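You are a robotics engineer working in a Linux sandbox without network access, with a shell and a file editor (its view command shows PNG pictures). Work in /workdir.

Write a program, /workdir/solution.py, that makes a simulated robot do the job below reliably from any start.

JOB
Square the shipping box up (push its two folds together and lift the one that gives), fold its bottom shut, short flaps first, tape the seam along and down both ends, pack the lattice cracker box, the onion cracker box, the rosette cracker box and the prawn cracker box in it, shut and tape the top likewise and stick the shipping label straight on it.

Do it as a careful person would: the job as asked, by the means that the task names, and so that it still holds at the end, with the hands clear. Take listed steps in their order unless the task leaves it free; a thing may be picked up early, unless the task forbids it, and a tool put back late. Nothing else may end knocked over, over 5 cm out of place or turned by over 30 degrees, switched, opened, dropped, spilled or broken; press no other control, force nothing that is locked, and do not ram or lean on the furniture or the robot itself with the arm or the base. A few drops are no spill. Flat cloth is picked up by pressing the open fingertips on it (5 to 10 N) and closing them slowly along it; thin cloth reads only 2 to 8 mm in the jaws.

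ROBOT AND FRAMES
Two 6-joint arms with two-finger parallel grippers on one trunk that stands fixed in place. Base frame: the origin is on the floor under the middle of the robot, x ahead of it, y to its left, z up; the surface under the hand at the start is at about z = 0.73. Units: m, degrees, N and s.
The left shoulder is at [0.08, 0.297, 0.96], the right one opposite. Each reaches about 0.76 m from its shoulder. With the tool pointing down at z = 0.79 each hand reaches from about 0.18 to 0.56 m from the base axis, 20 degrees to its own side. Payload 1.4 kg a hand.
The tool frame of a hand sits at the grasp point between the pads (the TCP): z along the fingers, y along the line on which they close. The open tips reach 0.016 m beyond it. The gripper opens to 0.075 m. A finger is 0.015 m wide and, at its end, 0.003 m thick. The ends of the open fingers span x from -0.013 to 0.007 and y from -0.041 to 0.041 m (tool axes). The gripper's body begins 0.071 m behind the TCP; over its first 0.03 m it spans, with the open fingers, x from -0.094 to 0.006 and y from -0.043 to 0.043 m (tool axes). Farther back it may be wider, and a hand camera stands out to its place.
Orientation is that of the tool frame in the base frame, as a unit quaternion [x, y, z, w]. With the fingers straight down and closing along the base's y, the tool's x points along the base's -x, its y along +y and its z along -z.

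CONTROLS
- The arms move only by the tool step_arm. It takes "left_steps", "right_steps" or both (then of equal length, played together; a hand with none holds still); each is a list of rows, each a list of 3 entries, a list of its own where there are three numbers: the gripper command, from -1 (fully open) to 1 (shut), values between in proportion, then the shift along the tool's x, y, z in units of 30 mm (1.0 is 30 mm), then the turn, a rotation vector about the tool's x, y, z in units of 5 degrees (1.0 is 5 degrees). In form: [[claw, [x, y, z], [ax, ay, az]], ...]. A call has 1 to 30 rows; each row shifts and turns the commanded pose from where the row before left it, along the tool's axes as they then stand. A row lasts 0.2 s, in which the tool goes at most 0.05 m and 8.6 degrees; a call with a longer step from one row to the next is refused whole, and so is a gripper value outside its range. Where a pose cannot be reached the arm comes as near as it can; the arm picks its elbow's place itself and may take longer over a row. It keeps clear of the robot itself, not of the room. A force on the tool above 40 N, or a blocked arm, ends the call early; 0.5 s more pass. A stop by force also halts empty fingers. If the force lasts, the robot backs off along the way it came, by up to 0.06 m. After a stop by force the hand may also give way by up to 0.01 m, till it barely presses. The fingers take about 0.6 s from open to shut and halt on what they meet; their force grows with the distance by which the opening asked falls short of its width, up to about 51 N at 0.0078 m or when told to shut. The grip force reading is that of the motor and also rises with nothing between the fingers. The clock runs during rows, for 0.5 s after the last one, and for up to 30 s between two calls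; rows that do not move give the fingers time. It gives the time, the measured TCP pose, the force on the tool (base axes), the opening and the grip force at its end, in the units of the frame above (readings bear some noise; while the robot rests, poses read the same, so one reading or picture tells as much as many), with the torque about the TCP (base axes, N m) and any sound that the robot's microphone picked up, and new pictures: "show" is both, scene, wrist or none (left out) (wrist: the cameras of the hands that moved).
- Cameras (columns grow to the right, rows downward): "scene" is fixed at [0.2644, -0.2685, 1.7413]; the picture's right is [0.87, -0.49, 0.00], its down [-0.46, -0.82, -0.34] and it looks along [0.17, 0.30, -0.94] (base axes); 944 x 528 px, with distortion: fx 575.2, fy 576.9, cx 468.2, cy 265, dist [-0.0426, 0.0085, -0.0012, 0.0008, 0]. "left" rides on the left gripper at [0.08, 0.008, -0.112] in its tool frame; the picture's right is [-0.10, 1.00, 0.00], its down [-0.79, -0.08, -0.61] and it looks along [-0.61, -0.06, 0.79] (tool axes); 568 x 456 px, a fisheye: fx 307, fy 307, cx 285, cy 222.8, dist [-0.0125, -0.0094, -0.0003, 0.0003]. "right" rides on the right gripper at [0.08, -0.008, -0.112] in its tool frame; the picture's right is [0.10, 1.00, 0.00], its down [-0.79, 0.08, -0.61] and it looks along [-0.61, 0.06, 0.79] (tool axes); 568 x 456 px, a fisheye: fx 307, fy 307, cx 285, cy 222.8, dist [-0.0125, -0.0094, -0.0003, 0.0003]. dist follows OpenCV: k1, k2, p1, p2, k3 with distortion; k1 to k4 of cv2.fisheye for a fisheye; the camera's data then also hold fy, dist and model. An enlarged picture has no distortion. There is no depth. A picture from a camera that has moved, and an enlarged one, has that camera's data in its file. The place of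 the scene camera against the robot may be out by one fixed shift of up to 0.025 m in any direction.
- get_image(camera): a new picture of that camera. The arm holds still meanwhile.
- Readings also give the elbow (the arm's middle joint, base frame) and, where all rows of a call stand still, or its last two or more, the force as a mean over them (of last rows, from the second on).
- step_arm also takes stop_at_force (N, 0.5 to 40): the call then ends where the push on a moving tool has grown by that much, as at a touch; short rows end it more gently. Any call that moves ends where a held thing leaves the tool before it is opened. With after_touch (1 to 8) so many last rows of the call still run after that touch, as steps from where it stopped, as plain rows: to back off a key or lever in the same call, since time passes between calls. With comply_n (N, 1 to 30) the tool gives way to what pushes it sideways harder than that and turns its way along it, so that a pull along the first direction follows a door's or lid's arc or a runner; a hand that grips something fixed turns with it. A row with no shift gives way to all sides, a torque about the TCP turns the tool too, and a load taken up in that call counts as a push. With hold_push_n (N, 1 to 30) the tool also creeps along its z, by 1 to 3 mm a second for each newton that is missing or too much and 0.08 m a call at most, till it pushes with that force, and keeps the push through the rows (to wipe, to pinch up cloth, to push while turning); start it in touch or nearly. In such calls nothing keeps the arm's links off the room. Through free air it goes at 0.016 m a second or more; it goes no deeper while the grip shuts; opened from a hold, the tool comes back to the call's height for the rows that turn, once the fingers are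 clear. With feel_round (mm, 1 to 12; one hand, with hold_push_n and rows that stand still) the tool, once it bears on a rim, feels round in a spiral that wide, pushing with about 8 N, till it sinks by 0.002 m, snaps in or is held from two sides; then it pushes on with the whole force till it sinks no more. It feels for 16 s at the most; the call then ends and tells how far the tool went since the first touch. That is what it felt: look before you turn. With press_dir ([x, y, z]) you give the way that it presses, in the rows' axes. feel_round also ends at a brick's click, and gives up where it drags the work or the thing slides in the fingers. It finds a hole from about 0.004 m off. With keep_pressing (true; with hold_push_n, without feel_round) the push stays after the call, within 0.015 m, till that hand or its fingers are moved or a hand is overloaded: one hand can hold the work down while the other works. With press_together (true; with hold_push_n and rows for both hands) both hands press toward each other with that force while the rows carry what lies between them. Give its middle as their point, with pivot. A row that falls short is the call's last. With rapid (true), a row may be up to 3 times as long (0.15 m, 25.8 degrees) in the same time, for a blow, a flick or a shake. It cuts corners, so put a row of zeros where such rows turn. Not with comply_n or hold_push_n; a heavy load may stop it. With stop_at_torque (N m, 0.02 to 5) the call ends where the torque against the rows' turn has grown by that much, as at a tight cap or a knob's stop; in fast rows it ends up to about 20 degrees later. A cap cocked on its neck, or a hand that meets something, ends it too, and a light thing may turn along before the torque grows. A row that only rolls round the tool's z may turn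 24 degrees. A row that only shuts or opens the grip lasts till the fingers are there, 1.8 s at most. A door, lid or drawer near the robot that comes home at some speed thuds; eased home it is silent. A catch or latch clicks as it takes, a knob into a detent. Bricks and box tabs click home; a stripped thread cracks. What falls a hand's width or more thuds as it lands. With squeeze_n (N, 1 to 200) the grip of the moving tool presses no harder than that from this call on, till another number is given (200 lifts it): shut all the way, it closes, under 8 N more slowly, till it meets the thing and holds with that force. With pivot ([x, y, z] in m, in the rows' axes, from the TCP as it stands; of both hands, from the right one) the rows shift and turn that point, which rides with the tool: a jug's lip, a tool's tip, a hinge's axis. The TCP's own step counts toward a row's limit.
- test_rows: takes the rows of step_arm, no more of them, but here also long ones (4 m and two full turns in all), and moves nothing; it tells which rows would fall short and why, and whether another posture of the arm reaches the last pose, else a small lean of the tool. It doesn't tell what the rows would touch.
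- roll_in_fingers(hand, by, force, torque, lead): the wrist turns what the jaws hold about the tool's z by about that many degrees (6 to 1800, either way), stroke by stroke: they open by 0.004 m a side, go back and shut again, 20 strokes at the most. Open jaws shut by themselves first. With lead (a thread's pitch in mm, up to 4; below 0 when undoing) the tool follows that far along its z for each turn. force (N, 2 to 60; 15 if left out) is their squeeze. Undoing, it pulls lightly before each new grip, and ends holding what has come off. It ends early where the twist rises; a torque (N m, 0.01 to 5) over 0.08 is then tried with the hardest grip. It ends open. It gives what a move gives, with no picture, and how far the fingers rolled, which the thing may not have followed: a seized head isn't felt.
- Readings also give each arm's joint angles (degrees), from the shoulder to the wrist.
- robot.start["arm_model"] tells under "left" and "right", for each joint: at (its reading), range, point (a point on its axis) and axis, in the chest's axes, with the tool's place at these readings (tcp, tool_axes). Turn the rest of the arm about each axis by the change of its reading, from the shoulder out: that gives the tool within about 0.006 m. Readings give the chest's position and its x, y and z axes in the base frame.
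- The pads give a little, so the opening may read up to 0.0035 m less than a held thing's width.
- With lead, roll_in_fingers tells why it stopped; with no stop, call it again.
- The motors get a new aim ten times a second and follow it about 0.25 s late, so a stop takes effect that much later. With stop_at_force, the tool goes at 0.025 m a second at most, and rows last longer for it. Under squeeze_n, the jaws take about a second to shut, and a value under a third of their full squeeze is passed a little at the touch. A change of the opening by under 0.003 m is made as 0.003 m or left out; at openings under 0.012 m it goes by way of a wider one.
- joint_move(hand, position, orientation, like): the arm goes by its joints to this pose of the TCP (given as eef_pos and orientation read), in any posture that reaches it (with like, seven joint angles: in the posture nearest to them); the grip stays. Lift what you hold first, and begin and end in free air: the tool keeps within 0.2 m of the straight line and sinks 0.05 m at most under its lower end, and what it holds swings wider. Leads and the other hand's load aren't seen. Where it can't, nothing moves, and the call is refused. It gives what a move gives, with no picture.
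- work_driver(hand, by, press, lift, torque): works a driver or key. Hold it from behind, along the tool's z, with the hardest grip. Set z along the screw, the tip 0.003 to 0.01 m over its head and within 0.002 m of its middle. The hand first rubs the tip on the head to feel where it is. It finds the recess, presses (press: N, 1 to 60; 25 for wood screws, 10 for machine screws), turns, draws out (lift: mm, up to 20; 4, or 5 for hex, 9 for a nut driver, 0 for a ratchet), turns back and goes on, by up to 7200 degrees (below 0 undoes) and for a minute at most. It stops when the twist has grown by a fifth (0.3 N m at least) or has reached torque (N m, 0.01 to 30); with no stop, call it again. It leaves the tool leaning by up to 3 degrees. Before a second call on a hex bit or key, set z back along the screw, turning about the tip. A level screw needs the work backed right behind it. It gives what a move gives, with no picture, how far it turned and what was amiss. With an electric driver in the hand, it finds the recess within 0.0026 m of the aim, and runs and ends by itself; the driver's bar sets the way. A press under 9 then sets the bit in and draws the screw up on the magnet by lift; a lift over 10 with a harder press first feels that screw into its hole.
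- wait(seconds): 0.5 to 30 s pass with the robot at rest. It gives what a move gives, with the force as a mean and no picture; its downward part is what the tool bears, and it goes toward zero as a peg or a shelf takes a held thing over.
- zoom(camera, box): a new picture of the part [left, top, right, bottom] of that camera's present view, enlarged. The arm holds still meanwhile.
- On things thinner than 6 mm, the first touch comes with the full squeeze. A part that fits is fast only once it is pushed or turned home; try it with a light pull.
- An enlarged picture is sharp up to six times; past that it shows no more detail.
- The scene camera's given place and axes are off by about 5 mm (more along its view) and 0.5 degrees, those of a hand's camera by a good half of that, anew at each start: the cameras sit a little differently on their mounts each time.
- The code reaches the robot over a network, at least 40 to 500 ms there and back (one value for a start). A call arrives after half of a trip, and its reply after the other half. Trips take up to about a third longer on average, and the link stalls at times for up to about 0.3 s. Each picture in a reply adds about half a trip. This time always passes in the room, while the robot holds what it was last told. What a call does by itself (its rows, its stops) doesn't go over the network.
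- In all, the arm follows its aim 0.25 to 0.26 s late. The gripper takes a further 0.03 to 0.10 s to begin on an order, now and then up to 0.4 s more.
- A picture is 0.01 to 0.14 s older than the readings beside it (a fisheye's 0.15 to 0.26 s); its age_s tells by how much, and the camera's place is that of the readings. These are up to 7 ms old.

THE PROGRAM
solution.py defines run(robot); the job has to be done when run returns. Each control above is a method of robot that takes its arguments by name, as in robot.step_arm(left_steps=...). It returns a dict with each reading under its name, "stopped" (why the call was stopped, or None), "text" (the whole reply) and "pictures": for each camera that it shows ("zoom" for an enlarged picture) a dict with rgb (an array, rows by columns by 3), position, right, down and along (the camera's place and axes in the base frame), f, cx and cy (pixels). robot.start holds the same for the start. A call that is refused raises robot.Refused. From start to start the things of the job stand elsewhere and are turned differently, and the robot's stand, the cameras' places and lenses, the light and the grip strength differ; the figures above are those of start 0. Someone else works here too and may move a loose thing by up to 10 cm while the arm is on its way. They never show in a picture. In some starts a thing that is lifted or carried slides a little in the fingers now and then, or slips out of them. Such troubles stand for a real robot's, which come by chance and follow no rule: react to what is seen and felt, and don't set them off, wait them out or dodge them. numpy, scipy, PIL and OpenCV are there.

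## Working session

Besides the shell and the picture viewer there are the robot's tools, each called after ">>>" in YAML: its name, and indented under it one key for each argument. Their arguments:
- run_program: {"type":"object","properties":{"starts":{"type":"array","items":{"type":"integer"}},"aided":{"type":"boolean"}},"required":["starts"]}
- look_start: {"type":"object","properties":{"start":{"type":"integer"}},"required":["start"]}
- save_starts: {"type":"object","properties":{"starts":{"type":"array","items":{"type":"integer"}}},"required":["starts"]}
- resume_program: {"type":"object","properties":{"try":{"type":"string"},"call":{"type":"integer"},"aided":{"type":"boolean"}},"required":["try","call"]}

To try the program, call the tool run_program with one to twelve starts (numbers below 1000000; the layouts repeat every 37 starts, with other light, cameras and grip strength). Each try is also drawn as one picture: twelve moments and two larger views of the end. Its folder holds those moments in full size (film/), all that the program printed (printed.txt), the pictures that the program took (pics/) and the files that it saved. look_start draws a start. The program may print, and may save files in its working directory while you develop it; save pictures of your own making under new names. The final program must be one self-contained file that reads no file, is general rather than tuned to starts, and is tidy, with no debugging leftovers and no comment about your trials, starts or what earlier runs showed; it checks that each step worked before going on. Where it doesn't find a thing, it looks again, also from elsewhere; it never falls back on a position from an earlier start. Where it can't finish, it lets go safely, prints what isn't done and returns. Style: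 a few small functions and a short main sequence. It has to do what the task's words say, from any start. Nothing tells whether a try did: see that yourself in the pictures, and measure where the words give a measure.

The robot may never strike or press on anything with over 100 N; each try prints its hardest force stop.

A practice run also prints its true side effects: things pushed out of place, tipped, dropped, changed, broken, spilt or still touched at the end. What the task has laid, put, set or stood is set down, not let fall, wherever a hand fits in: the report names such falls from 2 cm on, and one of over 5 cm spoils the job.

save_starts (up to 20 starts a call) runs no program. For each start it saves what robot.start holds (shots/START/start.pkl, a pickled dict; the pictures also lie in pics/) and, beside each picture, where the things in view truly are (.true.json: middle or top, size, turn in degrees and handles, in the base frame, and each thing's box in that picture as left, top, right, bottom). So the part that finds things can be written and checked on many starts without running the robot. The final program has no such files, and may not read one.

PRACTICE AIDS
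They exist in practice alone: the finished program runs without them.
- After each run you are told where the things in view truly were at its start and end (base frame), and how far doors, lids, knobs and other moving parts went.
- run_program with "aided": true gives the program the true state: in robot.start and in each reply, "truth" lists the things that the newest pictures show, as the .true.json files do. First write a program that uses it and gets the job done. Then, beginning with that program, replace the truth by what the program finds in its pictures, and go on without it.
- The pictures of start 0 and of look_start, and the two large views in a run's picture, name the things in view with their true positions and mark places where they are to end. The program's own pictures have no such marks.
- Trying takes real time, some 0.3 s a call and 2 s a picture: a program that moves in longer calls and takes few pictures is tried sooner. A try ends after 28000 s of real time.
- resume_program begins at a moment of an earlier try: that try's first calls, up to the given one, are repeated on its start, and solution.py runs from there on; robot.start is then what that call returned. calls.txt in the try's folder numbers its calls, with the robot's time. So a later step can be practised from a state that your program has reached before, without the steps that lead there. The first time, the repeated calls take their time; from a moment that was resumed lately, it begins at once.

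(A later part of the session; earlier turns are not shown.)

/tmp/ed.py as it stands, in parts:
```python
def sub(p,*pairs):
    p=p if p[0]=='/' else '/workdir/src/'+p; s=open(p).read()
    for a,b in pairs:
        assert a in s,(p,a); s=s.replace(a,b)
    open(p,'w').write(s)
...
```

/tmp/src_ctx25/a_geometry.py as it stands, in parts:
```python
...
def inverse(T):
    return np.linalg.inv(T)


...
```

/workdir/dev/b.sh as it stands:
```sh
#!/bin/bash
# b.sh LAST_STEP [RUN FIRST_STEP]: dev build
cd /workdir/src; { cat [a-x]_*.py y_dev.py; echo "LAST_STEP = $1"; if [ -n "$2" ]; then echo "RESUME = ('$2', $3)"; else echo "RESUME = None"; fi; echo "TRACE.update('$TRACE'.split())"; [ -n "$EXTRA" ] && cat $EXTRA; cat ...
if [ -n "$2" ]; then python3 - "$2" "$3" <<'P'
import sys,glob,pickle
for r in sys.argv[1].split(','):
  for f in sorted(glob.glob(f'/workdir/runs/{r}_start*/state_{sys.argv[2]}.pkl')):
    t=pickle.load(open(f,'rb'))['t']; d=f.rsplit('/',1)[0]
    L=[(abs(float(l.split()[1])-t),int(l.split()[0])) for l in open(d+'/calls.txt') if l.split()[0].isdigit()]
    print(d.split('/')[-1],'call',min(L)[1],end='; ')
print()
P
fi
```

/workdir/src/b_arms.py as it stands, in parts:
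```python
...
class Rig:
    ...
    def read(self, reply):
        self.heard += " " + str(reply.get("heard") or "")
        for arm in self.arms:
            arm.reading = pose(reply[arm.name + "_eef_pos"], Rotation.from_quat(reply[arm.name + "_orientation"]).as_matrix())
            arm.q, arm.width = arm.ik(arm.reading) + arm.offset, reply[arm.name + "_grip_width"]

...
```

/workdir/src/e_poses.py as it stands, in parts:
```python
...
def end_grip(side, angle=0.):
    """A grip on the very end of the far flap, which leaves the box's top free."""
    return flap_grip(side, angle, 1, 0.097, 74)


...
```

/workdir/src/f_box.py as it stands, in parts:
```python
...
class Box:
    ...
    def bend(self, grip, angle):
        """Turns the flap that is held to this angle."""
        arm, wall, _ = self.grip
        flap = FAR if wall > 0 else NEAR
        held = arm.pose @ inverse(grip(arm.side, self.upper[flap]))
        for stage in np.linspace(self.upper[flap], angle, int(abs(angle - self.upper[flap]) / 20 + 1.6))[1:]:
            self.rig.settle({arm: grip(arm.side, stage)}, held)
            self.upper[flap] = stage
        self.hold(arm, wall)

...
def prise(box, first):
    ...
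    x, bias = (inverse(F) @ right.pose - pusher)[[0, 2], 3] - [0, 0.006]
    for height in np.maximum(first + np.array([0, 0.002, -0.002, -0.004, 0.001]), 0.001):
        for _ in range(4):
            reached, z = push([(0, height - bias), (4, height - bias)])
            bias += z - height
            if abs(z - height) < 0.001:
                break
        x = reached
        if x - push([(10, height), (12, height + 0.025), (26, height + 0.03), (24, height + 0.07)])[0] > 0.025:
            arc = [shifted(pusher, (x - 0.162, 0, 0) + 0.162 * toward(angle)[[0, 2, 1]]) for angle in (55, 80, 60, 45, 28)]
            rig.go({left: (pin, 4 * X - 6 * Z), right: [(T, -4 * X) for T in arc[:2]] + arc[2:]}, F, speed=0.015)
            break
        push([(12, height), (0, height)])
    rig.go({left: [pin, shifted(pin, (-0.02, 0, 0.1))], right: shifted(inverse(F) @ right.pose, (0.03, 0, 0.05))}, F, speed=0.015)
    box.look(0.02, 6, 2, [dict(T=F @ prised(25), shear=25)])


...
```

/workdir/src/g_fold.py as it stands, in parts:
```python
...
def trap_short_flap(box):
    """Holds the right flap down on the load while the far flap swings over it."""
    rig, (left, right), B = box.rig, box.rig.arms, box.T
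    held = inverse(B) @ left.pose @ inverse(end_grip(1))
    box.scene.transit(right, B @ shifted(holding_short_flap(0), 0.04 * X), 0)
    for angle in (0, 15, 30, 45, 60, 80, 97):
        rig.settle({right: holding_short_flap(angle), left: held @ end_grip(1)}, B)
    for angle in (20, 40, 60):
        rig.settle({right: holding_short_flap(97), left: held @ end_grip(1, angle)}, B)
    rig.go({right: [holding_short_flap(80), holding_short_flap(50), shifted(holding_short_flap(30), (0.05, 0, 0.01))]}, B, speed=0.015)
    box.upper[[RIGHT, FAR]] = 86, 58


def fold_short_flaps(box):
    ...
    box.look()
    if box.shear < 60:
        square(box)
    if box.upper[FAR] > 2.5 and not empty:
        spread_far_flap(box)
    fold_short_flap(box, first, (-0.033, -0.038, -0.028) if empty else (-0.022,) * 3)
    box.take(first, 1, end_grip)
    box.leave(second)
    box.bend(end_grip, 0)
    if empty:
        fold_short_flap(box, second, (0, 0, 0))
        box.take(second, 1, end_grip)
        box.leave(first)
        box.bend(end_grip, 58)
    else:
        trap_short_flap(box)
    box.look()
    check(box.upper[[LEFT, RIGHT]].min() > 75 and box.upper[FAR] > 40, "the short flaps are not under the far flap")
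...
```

```bash
cd /workdir; grep -v " slide " runs/146_start154/log.txt | sed -E 's/T([0-9]+)\[[^]]*\]/T\1/; s/ th[0-9]+//' | cut -c1-170 | head -64
```

```text
== 1 unfold #0 t=667 spot (0.364,-0.288,-124) 1
 #102 prise (0.364,-0.290,-126) mv1 2[-2,-4,0,-2] 96 T2 e2,6,-0/0 l-3,-2,-3 r4,0,-1 
  #103 L1701  l2,3,4 f-1,-1,1 r1,-0,2 f-0,1,0 T2 @6,1,0/91,-0,-0 P-222,21,22 214,19,40
  #104 L1701  l1,0,-1 f-0,2,1 r1,2,-0 f0,-0,0 T2 @6,1,0/91,-0,-0 P-223,16,25 214,17,38
  #105 L1702  l4,1,24 f-0,-9,6 r1,2,15 f2,0,12 T2 @6,1,-0/90,-0,-0 P-220,7,24 214,-2,38
  #106 L1711  l3,-10,-11 f-3,-0,2 r31,-21,0 f10,-1,0 T2 @-15,-5,0/91,-3,-3 P-195,-5,39 193,5,40
  #107 L1707  l4,-11,-11 f-3,1,4 r3,-9,1 f7,0,-1 T3 @-14,-5,1/90,-3,-3 P-194,-5,40 193,6,30
  #108 L1707  l7,-12,-12 f-10,3,10 r-19,-12,-3 f17,-2,-5 T22 @-21,-6,33/92,-4,-2 P-185,-33,41 182,36,31
  #109 L1707  l2,-11,-11 f-3,-1,4 r-4,-2,2 f-1,-1,1 T4 @-14,-5,3/91,-3,-3 P-196,-8,41 204,6,22
  #110 L1707  l3,-11,-11 f-2,1,5 r-0,-2,1 f6,1,0 T4 @-15,-5,3/90,-3,-3 P-194,-8,41 193,7,22
  #111 L1707  l6,-12,-12 f-10,3,10 r-19,-7,-5 f17,-2,-5 T22 @-22,-7,36/93,-5,-2 P-185,-33,42 183,31,22
  #112 L1707  l1,-11,-11 f-2,3,3 r-2,-2,2 f-1,-0,1 T6 @-16,-7,6/91,-3,-4 P-195,-11,41 208,4,16
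  #113 L1707  l2,-11,-11 f-3,-0,4 r-0,-0,1 f5,-0,0 T6 @-16,-7,6/91,-4,-4 P-194,-10,41 194,-1,16
  #114 L1707  l4,-12,-12 f-9,2,10 r-19,-3,-8 f18,-0,-6 T22 @-22,-9,29/81,-4,-6 P-184,-44,38 181,37,18
  #115 L1707  l-1,-11,-11 f-2,0,3 r-4,-2,2 f-0,-0,0 T7 @-17,-9,7/90,-4,-4 P-195,-11,41 207,1,13
  #116 L1707  l0,-11,-11 f-3,-0,5 r-1,1,2 f6,0,-0 T6 @-18,-9,7/91,-4,-4 P-194,-11,41 194,-3,12
  #117 L1707  l0,-11,-11 f-3,1,4 r-1,-0,2 f7,0,0 T6 @-17,-8,6/91,-4,-4 P-194,-11,41 195,-4,14
  #118 L1707  l4,-12,-12 f-9,3,11 r-19,-2,-8 f19,1,-8 T21 @-23,-10,34/88,-8,-1 P-186,-27,41 184,16,13
  #119 L1707  l-1,-11,-11 f-3,1,3 r-3,-1,2 f-1,1,-0 T7 @-19,-9,15/105,-6,-0 P-195,1,39 209,-18,19
  #120 L1707  l-0,-12,-11 f-3,0,4 r-1,-1,0 f7,1,0 T7 @-18,-9,7/91,-4,-4 P-194,-11,41 195,-1,12
  #121 L1707  l-0,-12,-12 f-3,-3,4 r-1,-1,-1 f6,1,-1 T6 @-18,-9,7/91,-4,-4 P-194,-11,41 194,-1,13
  #122 L1707  l-0,-11,-11 f-4,4,6 r-2,-3,-0 f6,-0,-1 T7 @-18,-9,7/91,-4,-4 P-194,-11,41 194,2,15
  #123 L1707  l3,-12,-12 f-10,3,9 r-18,-5,-9 f18,-1,-6 T21 @-23,-11,29/80,-4,-6 P-184,-43,38 181,38,17
  #124 L1707  l-2,-12,-11 f-1,-0,4 r-4,-2,2 f-0,-1,0 T7 @-18,-10,7/91,-4,-4 P-195,-11,41 207,3,11
  #125 L1725  l2,-3,-12 f-1,-1,-2 r-3,-3,-3 f0,-0,-1 T6 @-17,-10,7/91,-4,-4 P-214,88,31 232,51,11
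 #128 prise (0.371,-0.267,-131) mv25 8[-2,-4,0,-3] 89/89 T6 e5,3,2/1 l-3,-2,-2 r3,-0,-1  spot (0.364,-0.288,-124) 1
 #154 prise (0.362,-0.290,-125) mv1 2[-0,0,0,0] 90 T2 e2,4,-0/1 l-2,0,-2 r3,-0,-1 
  #155 L1701  l2,3,5 f0,2,-1 r1,3,2 f-0,-1,1 T2 @5,0,0/91,-0,-1 P-220,22,21 215,19,36
  #156 L1701  l0,-0,-0 f-0,-2,1 r-0,2,-0 f0,1,0 T2 @5,0,0/91,-0,-1 P-222,16,25 214,17,36
  #157 L1702  l2,-3,18 f-1,-7,5 r-0,1,15 f0,1,11 T2 @5,0,0/90,-0,-1 P-221,0,28 214,-2,38
  #158 L1711  l2,-5,-4 f-2,1,5 r29,-25,2 f10,-3,0 T3 @-17,-9,1/91,-4,-4 P-195,-6,38 194,7,38
  #159 L1707  l2,-5,-5 f-3,1,5 r3,-13,5 f7,-3,1 T3 @-17,-9,2/90,-4,-4 P-195,-7,39 193,5,28
  #160 L1707  l2,-5,-5 f-3,1,7 r4,-5,3 f7,0,1 T2 @-17,-9,1/91,-4,-4 P-194,-6,39 194,2,18
  #161 L1707  l2,-6,-5 f-3,-1,6 r3,-4,1 f7,-1,-0 T2 @-17,-9,1/91,-4,-4 P-194,-5,39 193,1,17
  #162 L1707  l2,-5,-5 f-2,3,6 r3,-3,-1 f6,2,2 T2 @-17,-9,0/91,-4,-4 P-194,-5,39 193,3,16
  #163 L1707  l2,-7,-6 f-10,1,10 r-22,-16,-5 f16,-3,-5 T22 @-26,-15,24/77,-4,-9 P-182,-45,36 180,46,23
  #164 L1707  l-3,-5,-5 f-2,-2,4 r-4,-3,3 f0,-0,1 T5 @-21,-13,4/88,-4,-6 P-195,-11,38 209,5,8
  #165 L1707  l-2,-5,-5 f-4,-0,5 r-3,-2,1 f4,0,-1 T5 @-21,-14,5/91,-5,-5 P-194,-9,39 194,3,5
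  #166 L1707  l-2,-5,-5 f-3,1,6 r-3,-1,2 f5,1,1 T5 @-21,-14,4/91,-5,-5 P-194,-9,39 194,3,5
  #167 L1707  l-2,-5,-5 f-4,-1,5 r-3,-1,3 f5,-1,1 T5 @-21,-14,4/91,-5,-5 P-194,-9,39 194,3,4
  #168 L1707  l2,-7,-6 f-9,2,11 r-19,-6,-9 f17,-3,-8 T22 @-28,-16,33/92,-7,-4 P-184,-32,41 184,28,5
  #169 L1707  l-3,-5,-5 f-2,-2,5 r-3,-2,3 f-1,-1,1 T6 @-23,-15,10/83,-7,-5 P-194,-11,39 209,-10,-2
  #170 L1707  l-2,-5,-5 f-2,1,6 r1,1,4 f7,-0,1 T6 @-22,-15,6/91,-5,-6 P-194,-10,39 196,-3,-0
  #171 L1707  l-2,-5,-5 f-4,1,5 r1,0,2 f6,1,0 T5 @-22,-15,5/91,-5,-6 P-194,-10,39 196,-4,1
  #172 L1707  l-2,-5,-5 f-3,1,6 r1,-1,1 f6,0,0 T5 @-22,-15,5/91,-5,-6 P-194,-9,39 196,-4,2
  #173 L1707  l1,-7,-6 f-10,2,11 r-20,-4,-10 f19,-1,-7 T22 @-29,-17,35/93,-7,-4 P-184,-32,40 184,21,3
  #174 L1707  l-4,-5,-4 f-3,1,5 r-3,-1,3 f-0,-0,-0 T7 @-23,-16,11/83,-8,-5 P-194,-12,39 209,-15,-6
  #175 L1707  l-3,-5,-5 f-3,0,5 r0,1,3 f6,2,1 T6 @-22,-16,7/91,-5,-6 P-194,-11,38 197,-5,-1
  #176 L1707  l-3,-5,-5 f-3,1,6 r1,0,2 f8,1,3 T6 @-22,-15,6/91,-5,-6 P-193,-10,39 197,-7,0
  #177 L1707  l1,-7,-6 f-11,4,11 r-21,-2,-10 f18,-0,-8 T22 @-28,-17,32/88,-9,-3 P-185,-27,40 184,15,-0
  #178 L1707  l-4,-5,-4 f-3,1,5 r-4,-3,3 f-1,-1,1 T7 @-23,-16,11/83,-7,-5 P-193,-11,38 210,-17,-4
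  #179 L1707  l-3,-5,-4 f-3,2,6 r-1,-1,0 f6,0,1 T7 @-23,-16,7/91,-5,-6 P-193,-11,38 196,-3,1
  #180 L1707  l-3,-5,-5 f-4,-1,8 r-2,-2,-0 f6,0,0 T7 @-23,-16,7/91,-5,-6 P-193,-11,38 196,-3,2
  #181 L1707  l1,-7,-6 f-11,2,11 r-20,-4,-12 f18,-1,-8 T21 @-29,-17,33/88,-9,-3 P-185,-27,39 184,17,2
  #182 L1707  l-4,-5,-4 f-4,-0,5 r-3,-3,3 f-1,-2,0 T6 @-23,-17,11/82,-8,-5 P-194,-11,38 209,-11,-5
  #183 L1725  l3,-5,-12 f0,-1,-1 r-4,-4,-2 f-0,-1,-1 T6 @-22,-18,10/83,-7,-4 P-205,82,50 236,36,3
 #186 prise (0.364,-0.261,-131) mv30 8[-1,0,-0,-2] 89/89 T6 e5,3,2/0 l-3,-2,-2 r3,0,-1  spot (0.360,-0.280,-125) 0
 #203 Trouble: enough unfold prise
== 51 recover #203 t=962
```

```bash
cd /workdir; sed -i 's/(24, height + 0.07)\])\[0\] > 0.025:/(24, height + 0.07)])[0] > 0.015:/' src/f_box.py; grep -n "> 0.015:" src/f_box.py | cut -c1-80; W=330 dev/g.sh 145 191 "^== 3" 16; W=250 dev/g.sh 145 216 "^== 3" 12; cat src/d_scene.py
```

```text
310:        if x - push([(10, height), (12, height + 0.025), (26, height + 0.03)
== 3 fold_short_flaps #305 t=509 JUMPl moved 2 0 1.6s
 #310 take (0.408,-0.114,-69) mv2 37[3,-4,-3,2] 85 T36[1,-0,0,1] e3,6,-0/0  spot (0.392,-0.040,-92) 15
 #322 fold_shor (0.352,-0.101,-93) mv6 36[3,-6,-8,8] 87 T36[1,-0,-2,1] e5,6,-2/0 
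 #333 square (0.376,-0.079,-92) mv13 62[1,-2,-8,11] 82 T62[1,1,-3,1] e3,3,-1/0 
 #342 look (0.388,-0.044,-92) mv2 89[-3,33,-8,10] 68/25 T89[1,39,-2,1] e3,0,-1/0 
 #353 look (0.378,-0.059,-94) mv20 85[-3,93,-7,8] 62/70 T85[1,150,-2,-1] e3,-1,-0/0 
 #357 take (0.381,-0.057,-93) mv3 85[-2,90,-8,5] 77 T85[1,149,-2,-1] e5,-1,-0/1 
 #374 look (0.379,-0.073,-92) mv8 91[20,89,-5,3] 75/43 T92[2,90,-1,4] e2,0,-0/1  STOP 379 in row 2 (left hand): the force on the tool passed its limit a  
 #383 back_off (0.380,-0.061,-93) mv22 89[4,87,-4,3] 51/71 T88[2,90,-1,4] e1,2,-0/0  JUMPl moved 1 0 2.0s
 #396 look (0.380,-0.075,-92) mv12 91[26,90,-4,3] 71/44 T92[2,90,-1,4] e2,0,-0/1  STOP 401 in row 2 (left hand): the force on the tool passed its limit a  
 #405 back_off (0.385,-0.054,-94) mv16 82[8,87,-4,3] 49/56 T88[1,90,-1,5] e2,12,-0/-0  JUMPl moved 0 0 2.0s
 #418 look (0.383,-0.077,-92) mv12 91[19,89,-4,4] 70/47 T92[2,90,-1,4] e2,1,-0/1  STOP 423 in row 2 (left hand): the force on the tool passed its limit a  
 #427 back_off (0.386,-0.061,-94) mv21 86[2,90,-3,5] 52/77 T88[1,90,-1,5] e2,6,-1/0 
 #427 Trouble: a short flap would not stay down fold_short_flaps fold_short_flap check
== 53 recover #427 t=643 JUMPl moved 1 0 0.8s JUMPr moved 0 1 0.8s
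 #438 locate (0.385,-0.062,-93) mv1 88[2,90,-5,2] 72/11/16/25/52/8/15/14/12/6/14/9/26 T88[1,90,-1,-] e1,5,-0/1 
 #441 locate (0.385,-0.064,-94) mv1 88[1,90,-5,2] 73/52/45/73/47/51/67/42/58/45/45 T88[1,90,-1,-] e1,4,-0/0 
== 3 fold_short_flaps #609 t=966
 #613 take (0.401,-0.106,-70) mv0 33[-3,-1,4,-3] 92 T32[-1,-1,0,1] e-8,1,-0/-1  spot (0.356,-0.040,-85) 16
 #626 fold_shor (0.318,-0.110,-86) mv7 34[-0,-0,-4,-0] 83 T32[-1,-1,-3,1] e-8,4,-3/-1 
 #638 square (0.344,-0.084,-86) mv13 61[-1,-1,-5,-0] 82 T60[-1,2,-3,1] e-9,2,-5/-1 
 #650 look (0.353,-0.043,-85) mv3 89[-1,29,-4,-2] 57/26/33/20 T88[-1,36,-4,1] e-10,3,-4/-1 
 #661 look (0.351,-0.045,-86) mv0 89[-1,90,-4,-2] 13/16/10/10 T85[-1,150,-5,-1] e-21,-5,-12/-4 FAILED
 #661 Trouble: the box is not where it should be fold_short_flaps fold_short_flap <genexpr>
== 53 recover #661 t=1030
 #670 locate (0.357,-0.039,-81) mv9 87[-3,91,-1,-2] 93/20/27/84/83/30/31/37/9/28/29/35/10 T86[-1,138,-1,-1] e-10,-1,-0/-0 
 #673 locate (0.358,-0.037,-82) mv2 86[-2,95,-0,-3] 90/81/72/92/61/78/78/55/64/58/62 T86[-1,138,-1,-1] e-10,1,-0/-1 
== 103 fold_short_flaps #673 t=1047
 #677 take (0.359,-0.038,-82) mv1 86[-3,96,-0,-4] 88 T86[-1,138,-1,-1] e-9,-0,-0/-1  spot (0.356,-0.040,-85) 16
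 #689 fold_shor (0.348,-0.046,-86) mv8 87[-1,96,2,-5] 93 T87[-1,118,-0,-1] e-10,1,-2/-1 
# ---------------------------------------------------------------- what is where

def lengthwise(views, F):
    """Turns the flat box's frame the right way round: the dark slit between its upper flaps is nearer to the fold that stays down."""
    def shade(view, F):
        lines = grid(np.arange(-0.042, -0.017, 0.002), np.r_[-0.12:-0.06:0.01, 0.07:0.13:0.01], [0.002])
        u, v = np.clip(view.pixels(place(inverse(view.T) @ F, lines)), 0, view.size - 1).astype(int).T
        light, seen = view.tones[v, u, 2].reshape(13, -1), (view.free[v, u] > 0.5).reshape(13, -1).all(0)
        return ((light.max(0) - light.min(0)) * seen).sum()

    return max(F, F @ HALF_TURN, key=lambda F: sum(shade(view, F) for view in views))


class Scene:
    """The cameras' calibration and the frames of the things on the table."""

    def __init__(self, rig):
        self.rig, self.at, self.home, self.tone, self.box = rig, {}, {}, {}, None
        self.form, self.aside, self.misses = dict(THINGS), {}, dict.fromkeys(THINGS, 0)
        self.eye, self.eye_spread = camera_pose(rig.robot.start["pictures"]["scene"]), (0.5, 0.012)

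    def blocks(self, *but):
        """The room that the things and the two walls beside the table take; until they are known, all but the nearest room."""
        if not self.at:
            return [(pose(R=spin(2, heading)) @ pose((distance + 0.1, 0, 1)), np.array([0.1, 1.5, 1]))
                    for heading, distance in ((-45, 0.62), (0, 0.62), (45, 0.6), (90, 0.45))] + [(pose((0.5, 0, TABLE)), np.array([1, 1, 0.085]))]
        blocks = [(T @ pose(self.form[name][2]), np.array(self.form[name][3]))
                  for name, T in self.at.items() if name not in but + ("table",)]
        walls = [((0, 0.72, 0.5), (1.5, 0.1, 1)), ((0.48, 0, 0.5), (0.1, 1.5, 1))] * ("walls" not in but)
        blocks += self.box.blocks() if self.box and "box" not in but else []
        return blocks + [(self.at["table"] @ pose(p), np.array(half)) for p, half in walls]

    def room(self, frames, outline, but=(), overhang=0.03):
        """Scores frames of a thing by how far its outline is from other things, the trunk and the table's edge."""
        P = place(frames, outline) * [1, 1, 0] + 0.75 * Z
        gap = overhang - block_gap(P, 0, (self.at["table"], TABLE_TOP))
        for block in self.blocks(*but) + [(raised(TRUNK[0], -0.07), TRUNK[1])] * ("trunk" not in but):
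            gap = np.minimum(gap, block_gap(P, 0, block))
        return 500 * gap.min(-1)

    def views(self, target):
        """Pictures from the scene camera and from each hand whose camera faces the target."""
        arms = [arm for arm in self.rig.arms if unit(place(inverse(arm.pose @ arm.mount), target))[2] > 0.6]
        return [self.view(arm) for arm in [None] + arms]

    def transit(self, arm, goal, width=None, but=(), **options):
        self.rig.transit(arm, goal, self.blocks(*but), width, **options)

    def view(self, arm=None, spread=(0.6, 0.0025)):
        """A new picture from a hand's camera or, with no arm, from the scene camera."""
        name = arm.name if arm else "scene"
        picture = self.rig.robot.get_image(camera=name)["pictures"][name]
        view = View(picture, arm.pose @ arm.mount if arm else self.eye, spread if arm else self.eye_spread, self.tone.get(name, 0.))
        for each in self.rig.arms:
            view.hide_arm(each, each is arm)
        return view

    def balance(self, name, views):
        """Takes the tone of the bare table as a camera's zero."""
        tones = []
        for view in views:
            uv = view.pixels(place(inverse(view.T), grid(np.arange(0.36, 0.62, 0.005), np.arange(-0.5, 0.2, 0.005), [TABLE])))
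            u, v = uv[((uv > 0) & (uv < view.size)).all(1)].astype(int).T
            tones += list(view.tones[v, u][view.free[v, u] > 0.5])
        tones = np.array([t for t in tones if t[1] - t[0] > 0.05])
        check(len(tones) > 100, "the %s camera does not show the table" % name)
        self.tone[name] = np.median(tones[tones[:, 2] > np.percentile(tones[:, 2], 90) - 0.3], 0)
        for view in views:
            view.tones -= self.tone[name]

    def everywhere(self, name):
        """The spots on the table at which a thing may lie."""
        if name == "leaflet":
            spots = grid(np.arange(-0.05, 0.19, 0.015), np.arange(-0.3, 0.3, 0.015), range(-25, 26, 5))
        else:
            step, turn, most = dict(flat=(0.025, 10, 180), gun=(0.018, 9, 180), label=(0.014, 15, 75)).get(name, (0.014, 24, 180))
            spots = grid(np.arange(-0.38, 0.3, step), np.arange(-0.6, 0.6, step), range(-most, most, turn))
        return np.c_[place(self.at["table"], spots * [1, 1, 0])[:, :2], spots[:, 2] + heading_of(self.at["table"])]

    def candidates(self, name, form, views, spots):
        """Fits one form of a thing at the spots where it seems to be; its first faces have to show, as they tell its heading."""
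        (faces, colours), z, middle, half = form
        others, fits = self.blocks(name, "walls"), []
        for spot in itertools.islice(search([view.without(others) for view in views], (faces, colours), z, spots), 9):
            T = level(spot, z) @ pose(middle)
            seeing = [view.without([(B, size) for B, size in others if B[2, 3] < FLAT + 0.005 or
                                    length((B - view.T)[:3, 3]) < length((T - view.T)[:3, 3])]) for view in views]
            seeing.sort(key=lambda view: -len(view.shades(place(T, grid(*[(-1, 0, 1)] * 3) * half))) / (0.6 + length((T - view.T)[:3, 3])))
            fit = Fit(lambda x: moved(level(x, z), faces), colours, spot, (0.02, 0.02, 15), seeing[:5], max(0.012, max(half) / 6), 0.008)
            fits.append((fit.share * (fit.covariance[2, 2] < 2.5 ** 2 and fit.hits[:7].sum() > 7), fit.x, form))
            if len(fits) > (name in CRACKERS) and max(share for share, _, _ in fits) > (0.7 if len(fits) < 4 else 0.55):
                break
        return fits

    def find(self, name, views, spots=None):
        """Looks for a thing at the spots, or all over the table, and notes its frame if it shows well enough.

        A thing that has been touched or lost may lie on another of its faces.
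        """
        forms = [THINGS[name]] + FALLEN.get(name, []) * (name in self.aside)
        fits = [fit for form in forms for fit in self.candidates(name, form, views, self.everywhere(name) if spots is None else spots)]
        share, spot, form = max(fits, key=lambda fit: fit[0] + 0.04 * (fit[2] is self.form[name]))
        if share < 0.5:
            return False
        self.at[name], self.form[name] = level(spot, form[1]), form
        if name == "flat":
            self.at[name] = lengthwise(views, self.at[name])
        return True

    def recheck(self, name):
        """Looks at a thing again before it is touched, and returns how far it is from where it was."""
        before, ((faces, colours), _, middle, _) = self.at[name], self.form[name]
        views = self.views(place(before, np.array(middle)))
        near = grid(*[np.linspace(-1, 1, 5)] * 3) * [0.015, 0.015, 8] + spot_of(before)
        around = grid(*[np.arange(-0.13, 0.13, 0.013)] * 2, range(-180, 180, 12)) + spot_of(before)
        if not (self.find(name, views, near) or Fit(lambda x: moved(before, faces), colours, [], [], views, 0.005).share > 0.6
                or self.find(name, views, around)):
            aims, self.aside[name] = [arm.aim for arm in self.rig.arms], before
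            self.seek(name)
            if apart(self.at[name], before) < 0.03:
                for arm, aim in zip(self.rig.arms, aims):
                    self.transit(arm, aim)
        return apart(self.at[name], before)

    def whole(self, names):
        """A model of the named things as they stand."""
        return model(*[(moved(self.at[n], faces[None]), colour) for n in names for faces, colour in zip(*THINGS[n][0])])

    def refine(self, views):
        """Fits all known things to the views at once; the first view is the scene camera's, which is corrected too."""
        names = list(self.at)
        fit = Fit(lambda x: np.vstack([moved(level(spot, THINGS[n][1]), THINGS[n][0][0]) for n, spot in zip(names, x.reshape(-1, 3))]),
                  self.whole(names)[1], np.concatenate([spot_of(self.at[n]) for n in names]), (0.02, 0.02, 5) * len(names), views, 0)
        self.at = {n: level(spot, THINGS[n][1]) for n, spot in zip(names, fit.x.reshape(-1, 3))}
        self.eye = views[0].T = nudged(views[0].T, fit.nudges[0])

    def postures(self, arm, count, targets, liked=()):
        """Unlike poses of a hand from which its camera shows the targets, and from some of them the liked points."""
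        share = RANDOM.uniform(size=(6, 6000))
        R = down(arm.side * (45 - 135 * share[0]), 65 * share[1]) @ spin(2, 220 * share[2] - 110)
        T = pose(np.c_[0.15 + 0.4 * share[3], arm.side * (0.55 * share[4] - 0.1), 0.88 + 0.14 * share[5]], R)
        rays = unit(place(inverse(T @ arm.mount), np.array([*targets, *liked])))
        seen = (rays[..., 2] > 0.72) & (rays[..., 1] < 0.2)
        T = T[(arm.margin(T) > 10) & seen[:, :len(targets)].all(1) & (seen.all(1) | (RANDOM.uniform(size=len(T)) < 0.03))]
        T = T[arm.clearance(T, self.blocks(), OPEN, self.rig.other(arm).spheres(), 0.8) > 0.04]
        check(len(T), "the %s hand has no room to look" % arm.name)
        q, chosen = arm.ik(T), [0]
        while len(chosen) < count:
            chosen.append(length(q[:, None] - q[chosen]).min(1).argmax())
        return T[sorted(set(chosen), key=lambda i: q[i, 5])]

    def calibrate(self, shots, names, rounds):
        """Finds the joints' offsets and the cameras' seats from hand pictures of these things, which it shifts to suit."""
        faces, colours = self.whole(names)
        spread = np.r_[([2] * 5 + [3] + [0.3] * 3 + [0.003] * 3) * 2, 0.03, 0.03, 3]
        z = np.r_[np.concatenate([np.r_[arm.offset, arm.seat] for arm in self.rig.arms]), 0, 0, 0] / spread

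        def predicted(z, arm, q):
            own = (z * spread)[12 * (arm.side < 0):][:12]
            return inverse(level((z * spread)[24:], 0)) @ arm.fk(q + own[:6]) @ arm.camera @ nudged(pose(), own[6:])

        for reach, start in rounds:
            sights = []
            for arm, q, view in shots:
                view.T, view.spread = predicted(z, arm, q), np.repeat(start, 3)
                fit = Fit(lambda x: faces, colours, [], [], [view], reach, 0.02)
                weight = np.linalg.cholesky(np.linalg.inv(fit.covariance + np.diag(np.repeat((0.35, 0.0015), 3) ** 2))).T
                sights += [(arm, q, nudged(view.T, fit.nudges[0]), weight)] * bool(fit.share > 0.55)
            z = least_squares(lambda z: np.concatenate([z] + [w @ difference(predicted(z, arm, q), T) for arm, q, T, w in sights]),
                              z, loss="soft_l1", f_scale=1.5, max_nfev=10).x
        world = level((z * spread)[24:], 0)
        self.eye, self.at = world @ self.eye, {name: world @ T for name, T in self.at.items()}
        for arm, q, view in shots:
            view.T, view.spread = world @ predicted(z, arm, q), np.repeat((0.6, 0.0025), 3)
        for arm, own in zip(self.rig.arms, (z * spread)[:24].reshape(2, 12)):
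            check(sum(sight[0] is arm for sight in sights) > 1, "the %s camera does not show the things" % arm.name)
            change, arm.offset, arm.seat = own[:6] - arm.offset, own[:6], own[6:]
            arm.q, arm.aim = arm.q + change, arm.fk(arm.ik(arm.aim) + change)

    def park(self, arm):
        """Folds an arm up out of the way."""
        self.transit(arm, arm.fk(arm.folded))

    def watch(self, arm, T, width=None):
        """Takes a hand aside, to where its camera overlooks the work in frame T."""
        x, y, z, pitch = grid((0.31, 0.27, 0.35, 0.22, 0.17), (0.38, 0.33, 0.28, 0.22, 0.16), (0.98, 1.03), (42, 32, 22)).T
        poses = pose(np.c_[x, T[1, 3] + y * arm.side, z], down(-arm.side * np.degrees(np.arctan2(y, T[0, 3] - x)), pitch))
        cost = 150 * np.maximum(0.34 - np.hypot(y, T[0, 3] - x), 0) + (42 - pitch) / 10
        self.transit(arm, arm.easiest(pose(), poses, self.blocks(), cost=cost)[0], width)

    def look_around(self):
        """Pictures from each hand in unlike postures, and one from the scene camera with the arms pieced out."""
        shots, overviews = [], []
        for arm in self.rig.arms:
            self.park(arm)
        for arm, far in zip(self.rig.arms, ((0.5, 0.2, TABLE), (0.3, -0.45, TABLE))):
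            for i, T in enumerate(self.postures(arm, 7, [(0.43, -0.16, TABLE)], [far])):
                self.transit(arm, T)
                self.rig.grip(arm, OPEN, 1)
                shots.append((arm, arm.q, self.view(arm)))
                overviews += [self.view()] if i % 2 == 0 else []
            self.balance(arm.name, [view for owner, _, view in shots if owner is arm])
            self.park(arm)
        overview = self.view()
        for view in overviews:
            overview.tones = np.where(overview.free[..., None] > 0, overview.tones, view.tones)
            overview.free = np.maximum(overview.free, view.free)
        self.balance("scene", [overview])
        return shots, overview

    def survey(self):
        """Finds everything, and calibrates the arms and cameras on the way."""
        shots, overview = self.look_around()
        views = [overview] + [view for _, _, view in shots]
        spots = grid(np.arange(0.2, 0.7, 0.025), np.arange(-0.5, 0.2, 0.025), range(-180, 0, 10))
        self.at["flat"] = level(next(search(views, *THINGS["flat"][:2], spots, 1)), THINGS["flat"][1])
        self.calibrate(shots, ["flat"], ((0.05, (3, 0.015)), (0.02, (1.5, 0.007))))
        faces, colours = self.whole(["flat"])
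        overview.T = nudged(overview.T, Fit(lambda x: faces, colours, [], [], [overview], 0.04).nudges[0])
        spots = grid(np.arange(0.3, 0.85, 0.02), np.arange(-0.55, 0.1, 0.02), range(-60, 20, 3))
        spot = next(search(views, TABLE_RIM, TABLE, spots, 1, 400))
        self.at["table"] = level(Fit(lambda x: moved(level(x, TABLE), THINGS["table"][0][0]), ["table"], spot, (0.03, 0.03, 3), views, 0, 0.03).x, TABLE)
        missing = [name for name in list(THINGS)[1:] if not self.find(name, views)]
        self.refine(views)
        self.calibrate(shots, [name for name in self.at if name not in ("table", "leaflet")], ((0.008, (1, 0.005)),))
        overview.T = self.eye
        self.refine(views)
        self.eye_spread = (0.08, 0.001)
        for name in missing:
            self.find(name, views) or self.seek(name)
        self.home = dict(self.at)

    def seek(self, name):
        """Looks for a thing again, from the scene camera and with the hands over one part of the table after another."""
        parts = [(arm, arm.side * across) for arm in self.rig.arms for across in (0.4, 0.1)]
        for arm, across in parts[2:] + parts[:2] if name == "gun" else parts:
            if len(arm.held) == 0 and arm.jaws > 0.05:
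                views = []
                for T in self.postures(arm, 2, [place(self.at["table"], (-0.2, across, 0))]):
                    self.rig.transit(arm, T, self.blocks(name))
                    views.append(self.view(arm))
                self.park(arm)
                if self.find(name, views + [self.view()]):
                    return
        raise Trouble("the %s was not found" % name)
```

```bash
cd /workdir; cat > /tmp/e.py <<'E'
exec(open('/tmp/ed.py').read())
sub('f_box.py',("int(abs(angle - self.upper[flap]) / 20 + 1.6))[1:]","max(2, int(abs(angle - self.upper[flap]) / 20 + 1.6)))[1:]"))
sub('g_fold.py',("    box.bend(end_grip, 0)\n","    box.bend(end_grip, -4)\n"),
("held = inverse(B) @ left.pose @ inverse(end_grip(1))","held = inverse(B) @ left.pose @ inverse(end_grip(1, -4))"),
("left: held @ end_grip(1)}, B)","left: held @ end_grip(1, -4)}, B)"))
E
python3 /tmp/e.py; python3 /tmp/v3.py 145_216:661 145_216:650; cat src/c_vision.py | sed -n '1,175p'
```

```text
# ---------------------------------------------------------------- seeing
# A model is an array of faces, each (middle, half side, half side), and the colour that each face has.

def ramp(v, zero, one):
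    return np.clip((v - zero) / (one - zero), 0, 1)


COLOURS = dict(  # of a = ln(red / green), b = ln(green / blue) and v = ln(brightness), each less the table's
    card=lambda a, b, v: ramp(a + 0.5 * b, 0.1, 0.2) * ramp(b, -0.02, 0.06),
    table=lambda a, b, v: ramp(abs(a), 0.12, 0.08) * ramp(b - a, -0.035, -0.01) * ramp(b, 0.25, 0.15) * ramp(v, -0.9, -0.6),
    beyond=lambda a, b, v: 1 - COLOURS["table"](a, b, v),
    paper=lambda a, b, v: ramp(b - a, -0.04, -0.07) * ramp(abs(a + 0.035), 0.085, 0.05) * ramp(v, -0.8, -0.6),
    label=lambda a, b, v: COLOURS["paper"](a, b, v) * ramp(v, -0.55, -0.35),
    feeder=lambda a, b, v: np.maximum(COLOURS["dark"](a, b, v), COLOURS["paper"](a, b, 0) * ramp(v, -0.35, -0.55)),
    band=lambda a, b, v: ramp(b - a, -0.03, -0.07) * ramp(abs(a - 0.11), 0.24, 0.17) * ramp(abs(b), 0.16, 0.09) * ramp(v, -1, -0.7),
    lattice=lambda a, b, v: ramp(a, 0.28, 0.42) * ramp(b - 0.3 * a, 0, 0.1),
    onion=lambda a, b, v: ramp(b - a, 0.15, 0.35) * ramp(a, -0.04, -0.14),
    rosette=lambda a, b, v: ramp(a - b, 0.25, 0.45) * ramp(b + 0.25 * a, 0, -0.07),
    prawn=lambda a, b, v: ramp(-a - b, 0.32, 0.52) * ramp(b, -0.1, -0.25),
    red=lambda a, b, v: ramp(a - np.maximum(1.5 * b, -2 * b), 0.2, 0.4),
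    roll=lambda a, b, v: ramp(a + b, 0.35, 0.55) * ramp(b - 0.5 * a, 0, 0.1),
    dark=lambda a, b, v: ramp(v, -0.7, -1) * ramp(np.hypot(a, b), 0.3, 0.22))


def camera_pose(picture):
    u, _, v = np.linalg.svd(np.array([picture["right"], picture["down"], picture["along"]]).T)
    return pose(picture["position"], u @ v)


class View:
    """A picture, its camera's pose, how uncertain that is, and which pixels the robot leaves free."""

    def __init__(self, picture, T, spread, tone=0.):
        self.picture, self.T, self.spread = picture, T, np.repeat(spread, 3)
        logs = np.log(cv2.GaussianBlur(picture["rgb"].astype(np.float32), (0, 0), 1.1) + 4)
        self.tones = np.stack([logs[..., 0] - logs[..., 1], logs[..., 1] - logs[..., 2], logs.mean(-1)], -1) - np.float32(tone)
        self.size = np.array(logs.shape[1::-1])
        self.free = np.ones(logs.shape[:2], np.float32)

    def pixels(self, P):
        """Where points, given in the camera's frame, show in the picture."""
        p = self.picture
        k = p.get("dist", np.zeros(5))
        if p.get("model") == "fisheye":
            r = length(P[:, :2]) + 1e-12
            t = np.minimum(np.arctan2(r, P[:, 2]), 1.5)
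            xy = P[:, :2] * (t * np.polyval(np.r_[k[::-1], 1], t * t) / r)[:, None]
        else:
            xy = np.clip(P[:, :2] / np.maximum(P[:, 2:], 1e-3), -1.6, 1.6)
            r = (xy * xy).sum(1, keepdims=True)
            xy = xy * (1 + k[0] * r + k[1] * r * r + 2 * xy @ [[k[3]], [k[2]]]) + r * [k[3], k[2]]
        return xy * [p["f"], p.get("fy", p["f"])] + [p["cx"], p["cy"]]

    def hide(self, points):
        P = place(inverse(self.T), points)
        P = P[P[:, 2] > 0.1 * length(P)]
        if len(P) > 2:
            cv2.fillConvexPoly(self.free, cv2.convexHull(self.pixels(P).astype(np.int32)), 0)

    def without(self, blocks):
        """A copy in which these blocks count as hidden."""
        view = copy.copy(self)
        view.free = self.free.copy()
        for T, half in blocks:
            view.hide(place(T, grid(*[np.linspace(-1, 1, 4)] * 3) * half))
        return view

    def covered(self, blocks, colour, point):
        """The area, as far off as the point, on which blocks cover this colour, less that on which they cover others."""
        inside = (self.free - self.without(blocks).free) * self.usable([colour])
        return (inside * (2 * self.colour(colour) - 1)).sum() * (length(point - self.T[:3, 3]) / self.picture["f"]) ** 2

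    def shades(self, P):
        """The brightness of those of the points that fall on free pixels."""
        uv = self.pixels(place(inverse(self.T), P))
        u, v = uv[((uv > 0) & (uv < self.size)).all(1)].astype(int).T
        return self.tones[v, u, 2][self.free[v, u] > 0.5]

    def hide_arm(self, arm, own):
        """Marks what an arm covers; of the camera's own arm, the gripper and the rim of the lens."""
        centres, radii = arm.spheres()
        parts = [range(18), (18, 19, 22, 23), (20, 21), (24, 25, 26), range(26, 31)] * (not own) + [range(31, len(radii))]
        ball = unit(grid(*[(-1, 1e-3, 1)] * 3))
        for part in map(list, parts):
            self.hide((centres[part, None] + (radii[part, None, None] + 0.012 * (not own)) * ball).reshape(-1, 3))
        if own:
            gap = arm.width / 2
            hulls = [[(x, side * y, z) for back, z, thick in ((-0.015, 0.018, 0.006), (-0.055, -0.025, 0.014), (-0.094, -0.07, 0.03))
                      for x in (0.009, back) for y in (gap - 0.003, gap + thick)] for side in (1, -1)]
            for P in map(np.array, hulls + [grid((0.008, -0.094), (-0.05, 0.05), (-0.069, -0.11))]):
                self.hide(place(self.T @ inverse(arm.mount), ((2 * P[:, None] + P) / 3).reshape(-1, 3)))
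            v, u = np.indices(self.free.shape)
            self.free *= np.hypot(u - self.picture["cx"], v - self.picture["cy"]) < 295

    def colour(self, name):
        return COLOURS[name](*np.moveaxis(self.tones, -1, 0)).astype(np.float32)

    def usable(self, colours):
        """Dark pixels count as hidden by the robot unless something dark is sought."""
        return self.free if "feeder" in colours else self.free * (1 - self.colour("dark"))

    def layers(self, colours):
        return [self.colour(name) for name in colours] + [self.tones[..., 2].copy(), self.usable(colours)]


def moved(T, faces):
    out = faces @ T[:3, :3].T
    out[:, 0] += T[:3, 3]
    return out


def first_hit(faces, rays):
    """For each ray from the origin, the face that it meets first, or -1."""
    k = np.linalg.inv(faces.transpose(0, 2, 1) + 1e-9 * EYE) @ rays.T
    inside = (np.abs(k[:, 1:]) < k[:, :1]).all(1)
    return np.where(inside.any(0), np.where(inside, k[:, 0], 0).argmax(0), -1)


def border(faces, step):
    """Points round each face: its number, the weights of its three rows, and the row that runs along there."""
    rows = []
    for (k, face), i, side in itertools.product(enumerate(faces), (1, 2), (-1, 1)):
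        n = int(np.clip(2 * length(face[i]) / step, 2, 24))
        along = np.c_[(np.arange(n) + 0.5) / n * 2 - 1, np.full(n, side)]
        rows.append(np.c_[np.full(n, k), np.ones(n), np.roll(along, i - 1, 1), np.full(n, i)])
    rows = np.vstack(rows)
    return rows[:, 0].astype(int), rows[:, 1:4], rows[:, 4].astype(int)


class Edges:
    """The borders of a model that one view shows, and how their pixels move with the model's parameters."""

    def __init__(self, view, shapes, step, colour, spacing):
        faces = shapes[0]
        k, weights, row = border(faces, spacing)
        P, along = np.einsum("ni,nij->nj", weights, faces[k]), unit(faces[k, row])
        inward = unit(np.cross(P, along))
        inward *= 0.0015 * np.sign(((faces[k, 0] - P) * inward).sum(1, keepdims=True))
        uv = view.pixels(P)
        seen = (first_hit(faces, P + inward) == k) & (P[:, 2] > 0.02) & ((uv > 2) & (uv < view.size - 3)).all(1)
        k, weights, P, along, inward, uv = (v[seen] for v in (k, weights, P, along, inward, uv))
        behind = first_hit(faces, P - inward)
        self.view, self.uv, self.face, self.colour = view, uv, k, colour[k]
        self.outline = (behind < 0) | (colour[behind] != colour[k])
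        normal = unit((view.pixels(P + 1e-3 * along) - uv)[:, ::-1] * [1, -1] + 1e-12)
        across = ((view.pixels(P + inward) - uv) * normal).sum(1)
        self.normal, self.scale = normal * np.sign(across)[:, None], np.abs(across) / 0.0015 + 1
        self.motion = np.stack([(view.pixels(np.einsum("ni,nij->nj", weights, s[k])) - uv) / step for s in shapes[1:]], -1)
        self.slope = np.einsum("ni,nip->np", self.normal, self.motion)

    def strength(self, uv, layers, gap):
        """How much the pixels uv look like these borders."""
        def sample(p):
            p = np.clip(p, 0, self.view.size - 1).astype(np.float32)
            values = np.array([cv2.remap(layer, p, None, cv2.INTER_LINEAR) for layer in layers])
            return np.take_along_axis(values, self.colour[None, None], 0)[0], values[-2], values[-1]

        (inside, light, free), (outside, shade, free_too) = sample(uv + gap * self.normal), sample(uv - gap * self.normal)
        crease = 0.4 * inside * np.minimum(np.abs(light - shade) / 0.15, 1)
        return np.minimum(free, free_too) * np.where(self.outline, inside - outside, crease)


class Fit:
    """Fits shape(x), an array of faces, to views, starting at most reach off.

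    Leaves x, the nudges of the cameras, the covariance of both, how many points of the outline were found,
    and their share of those that should have been.
    """

    def __init__(self, shape, colours, guess, spread, views, reach=0.02, spacing=0.012):
        self.shape, self.views, self.spacing, self.n = shape, views, spacing, len(guess)
        names = sorted(set(colours))
        self.colour = np.array([names.index(name) for name in colours])
        self.guess = np.r_[guess, np.zeros(6 * len(views))]
        self.spread = np.concatenate([spread] + [view.spread for view in views])
```

View /workdir/pics/a.png

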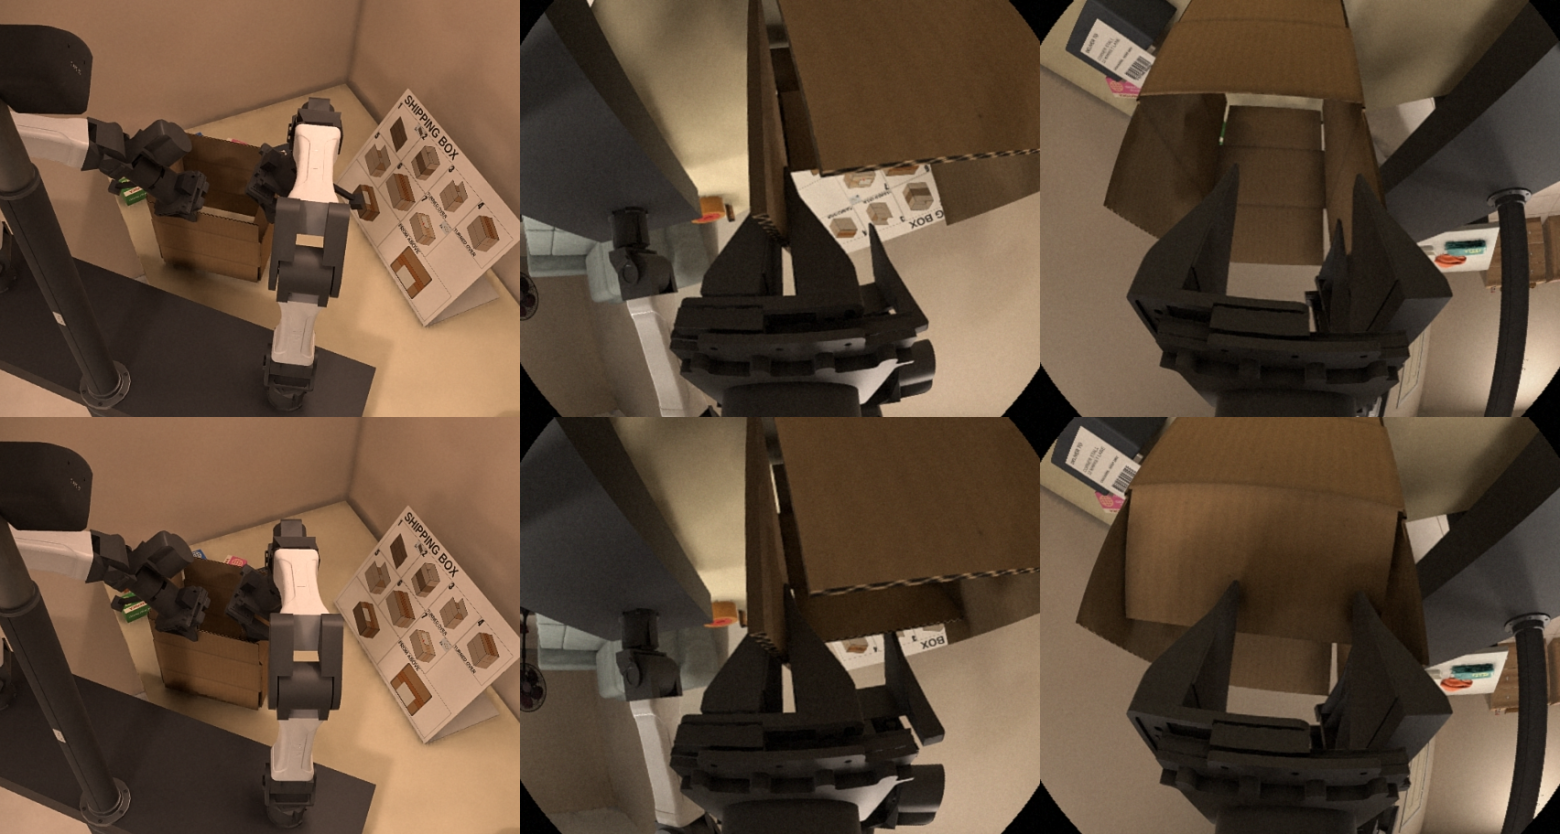

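```bash
cd /workdir; dev/b.sh 14
```

```text
(no output)
```

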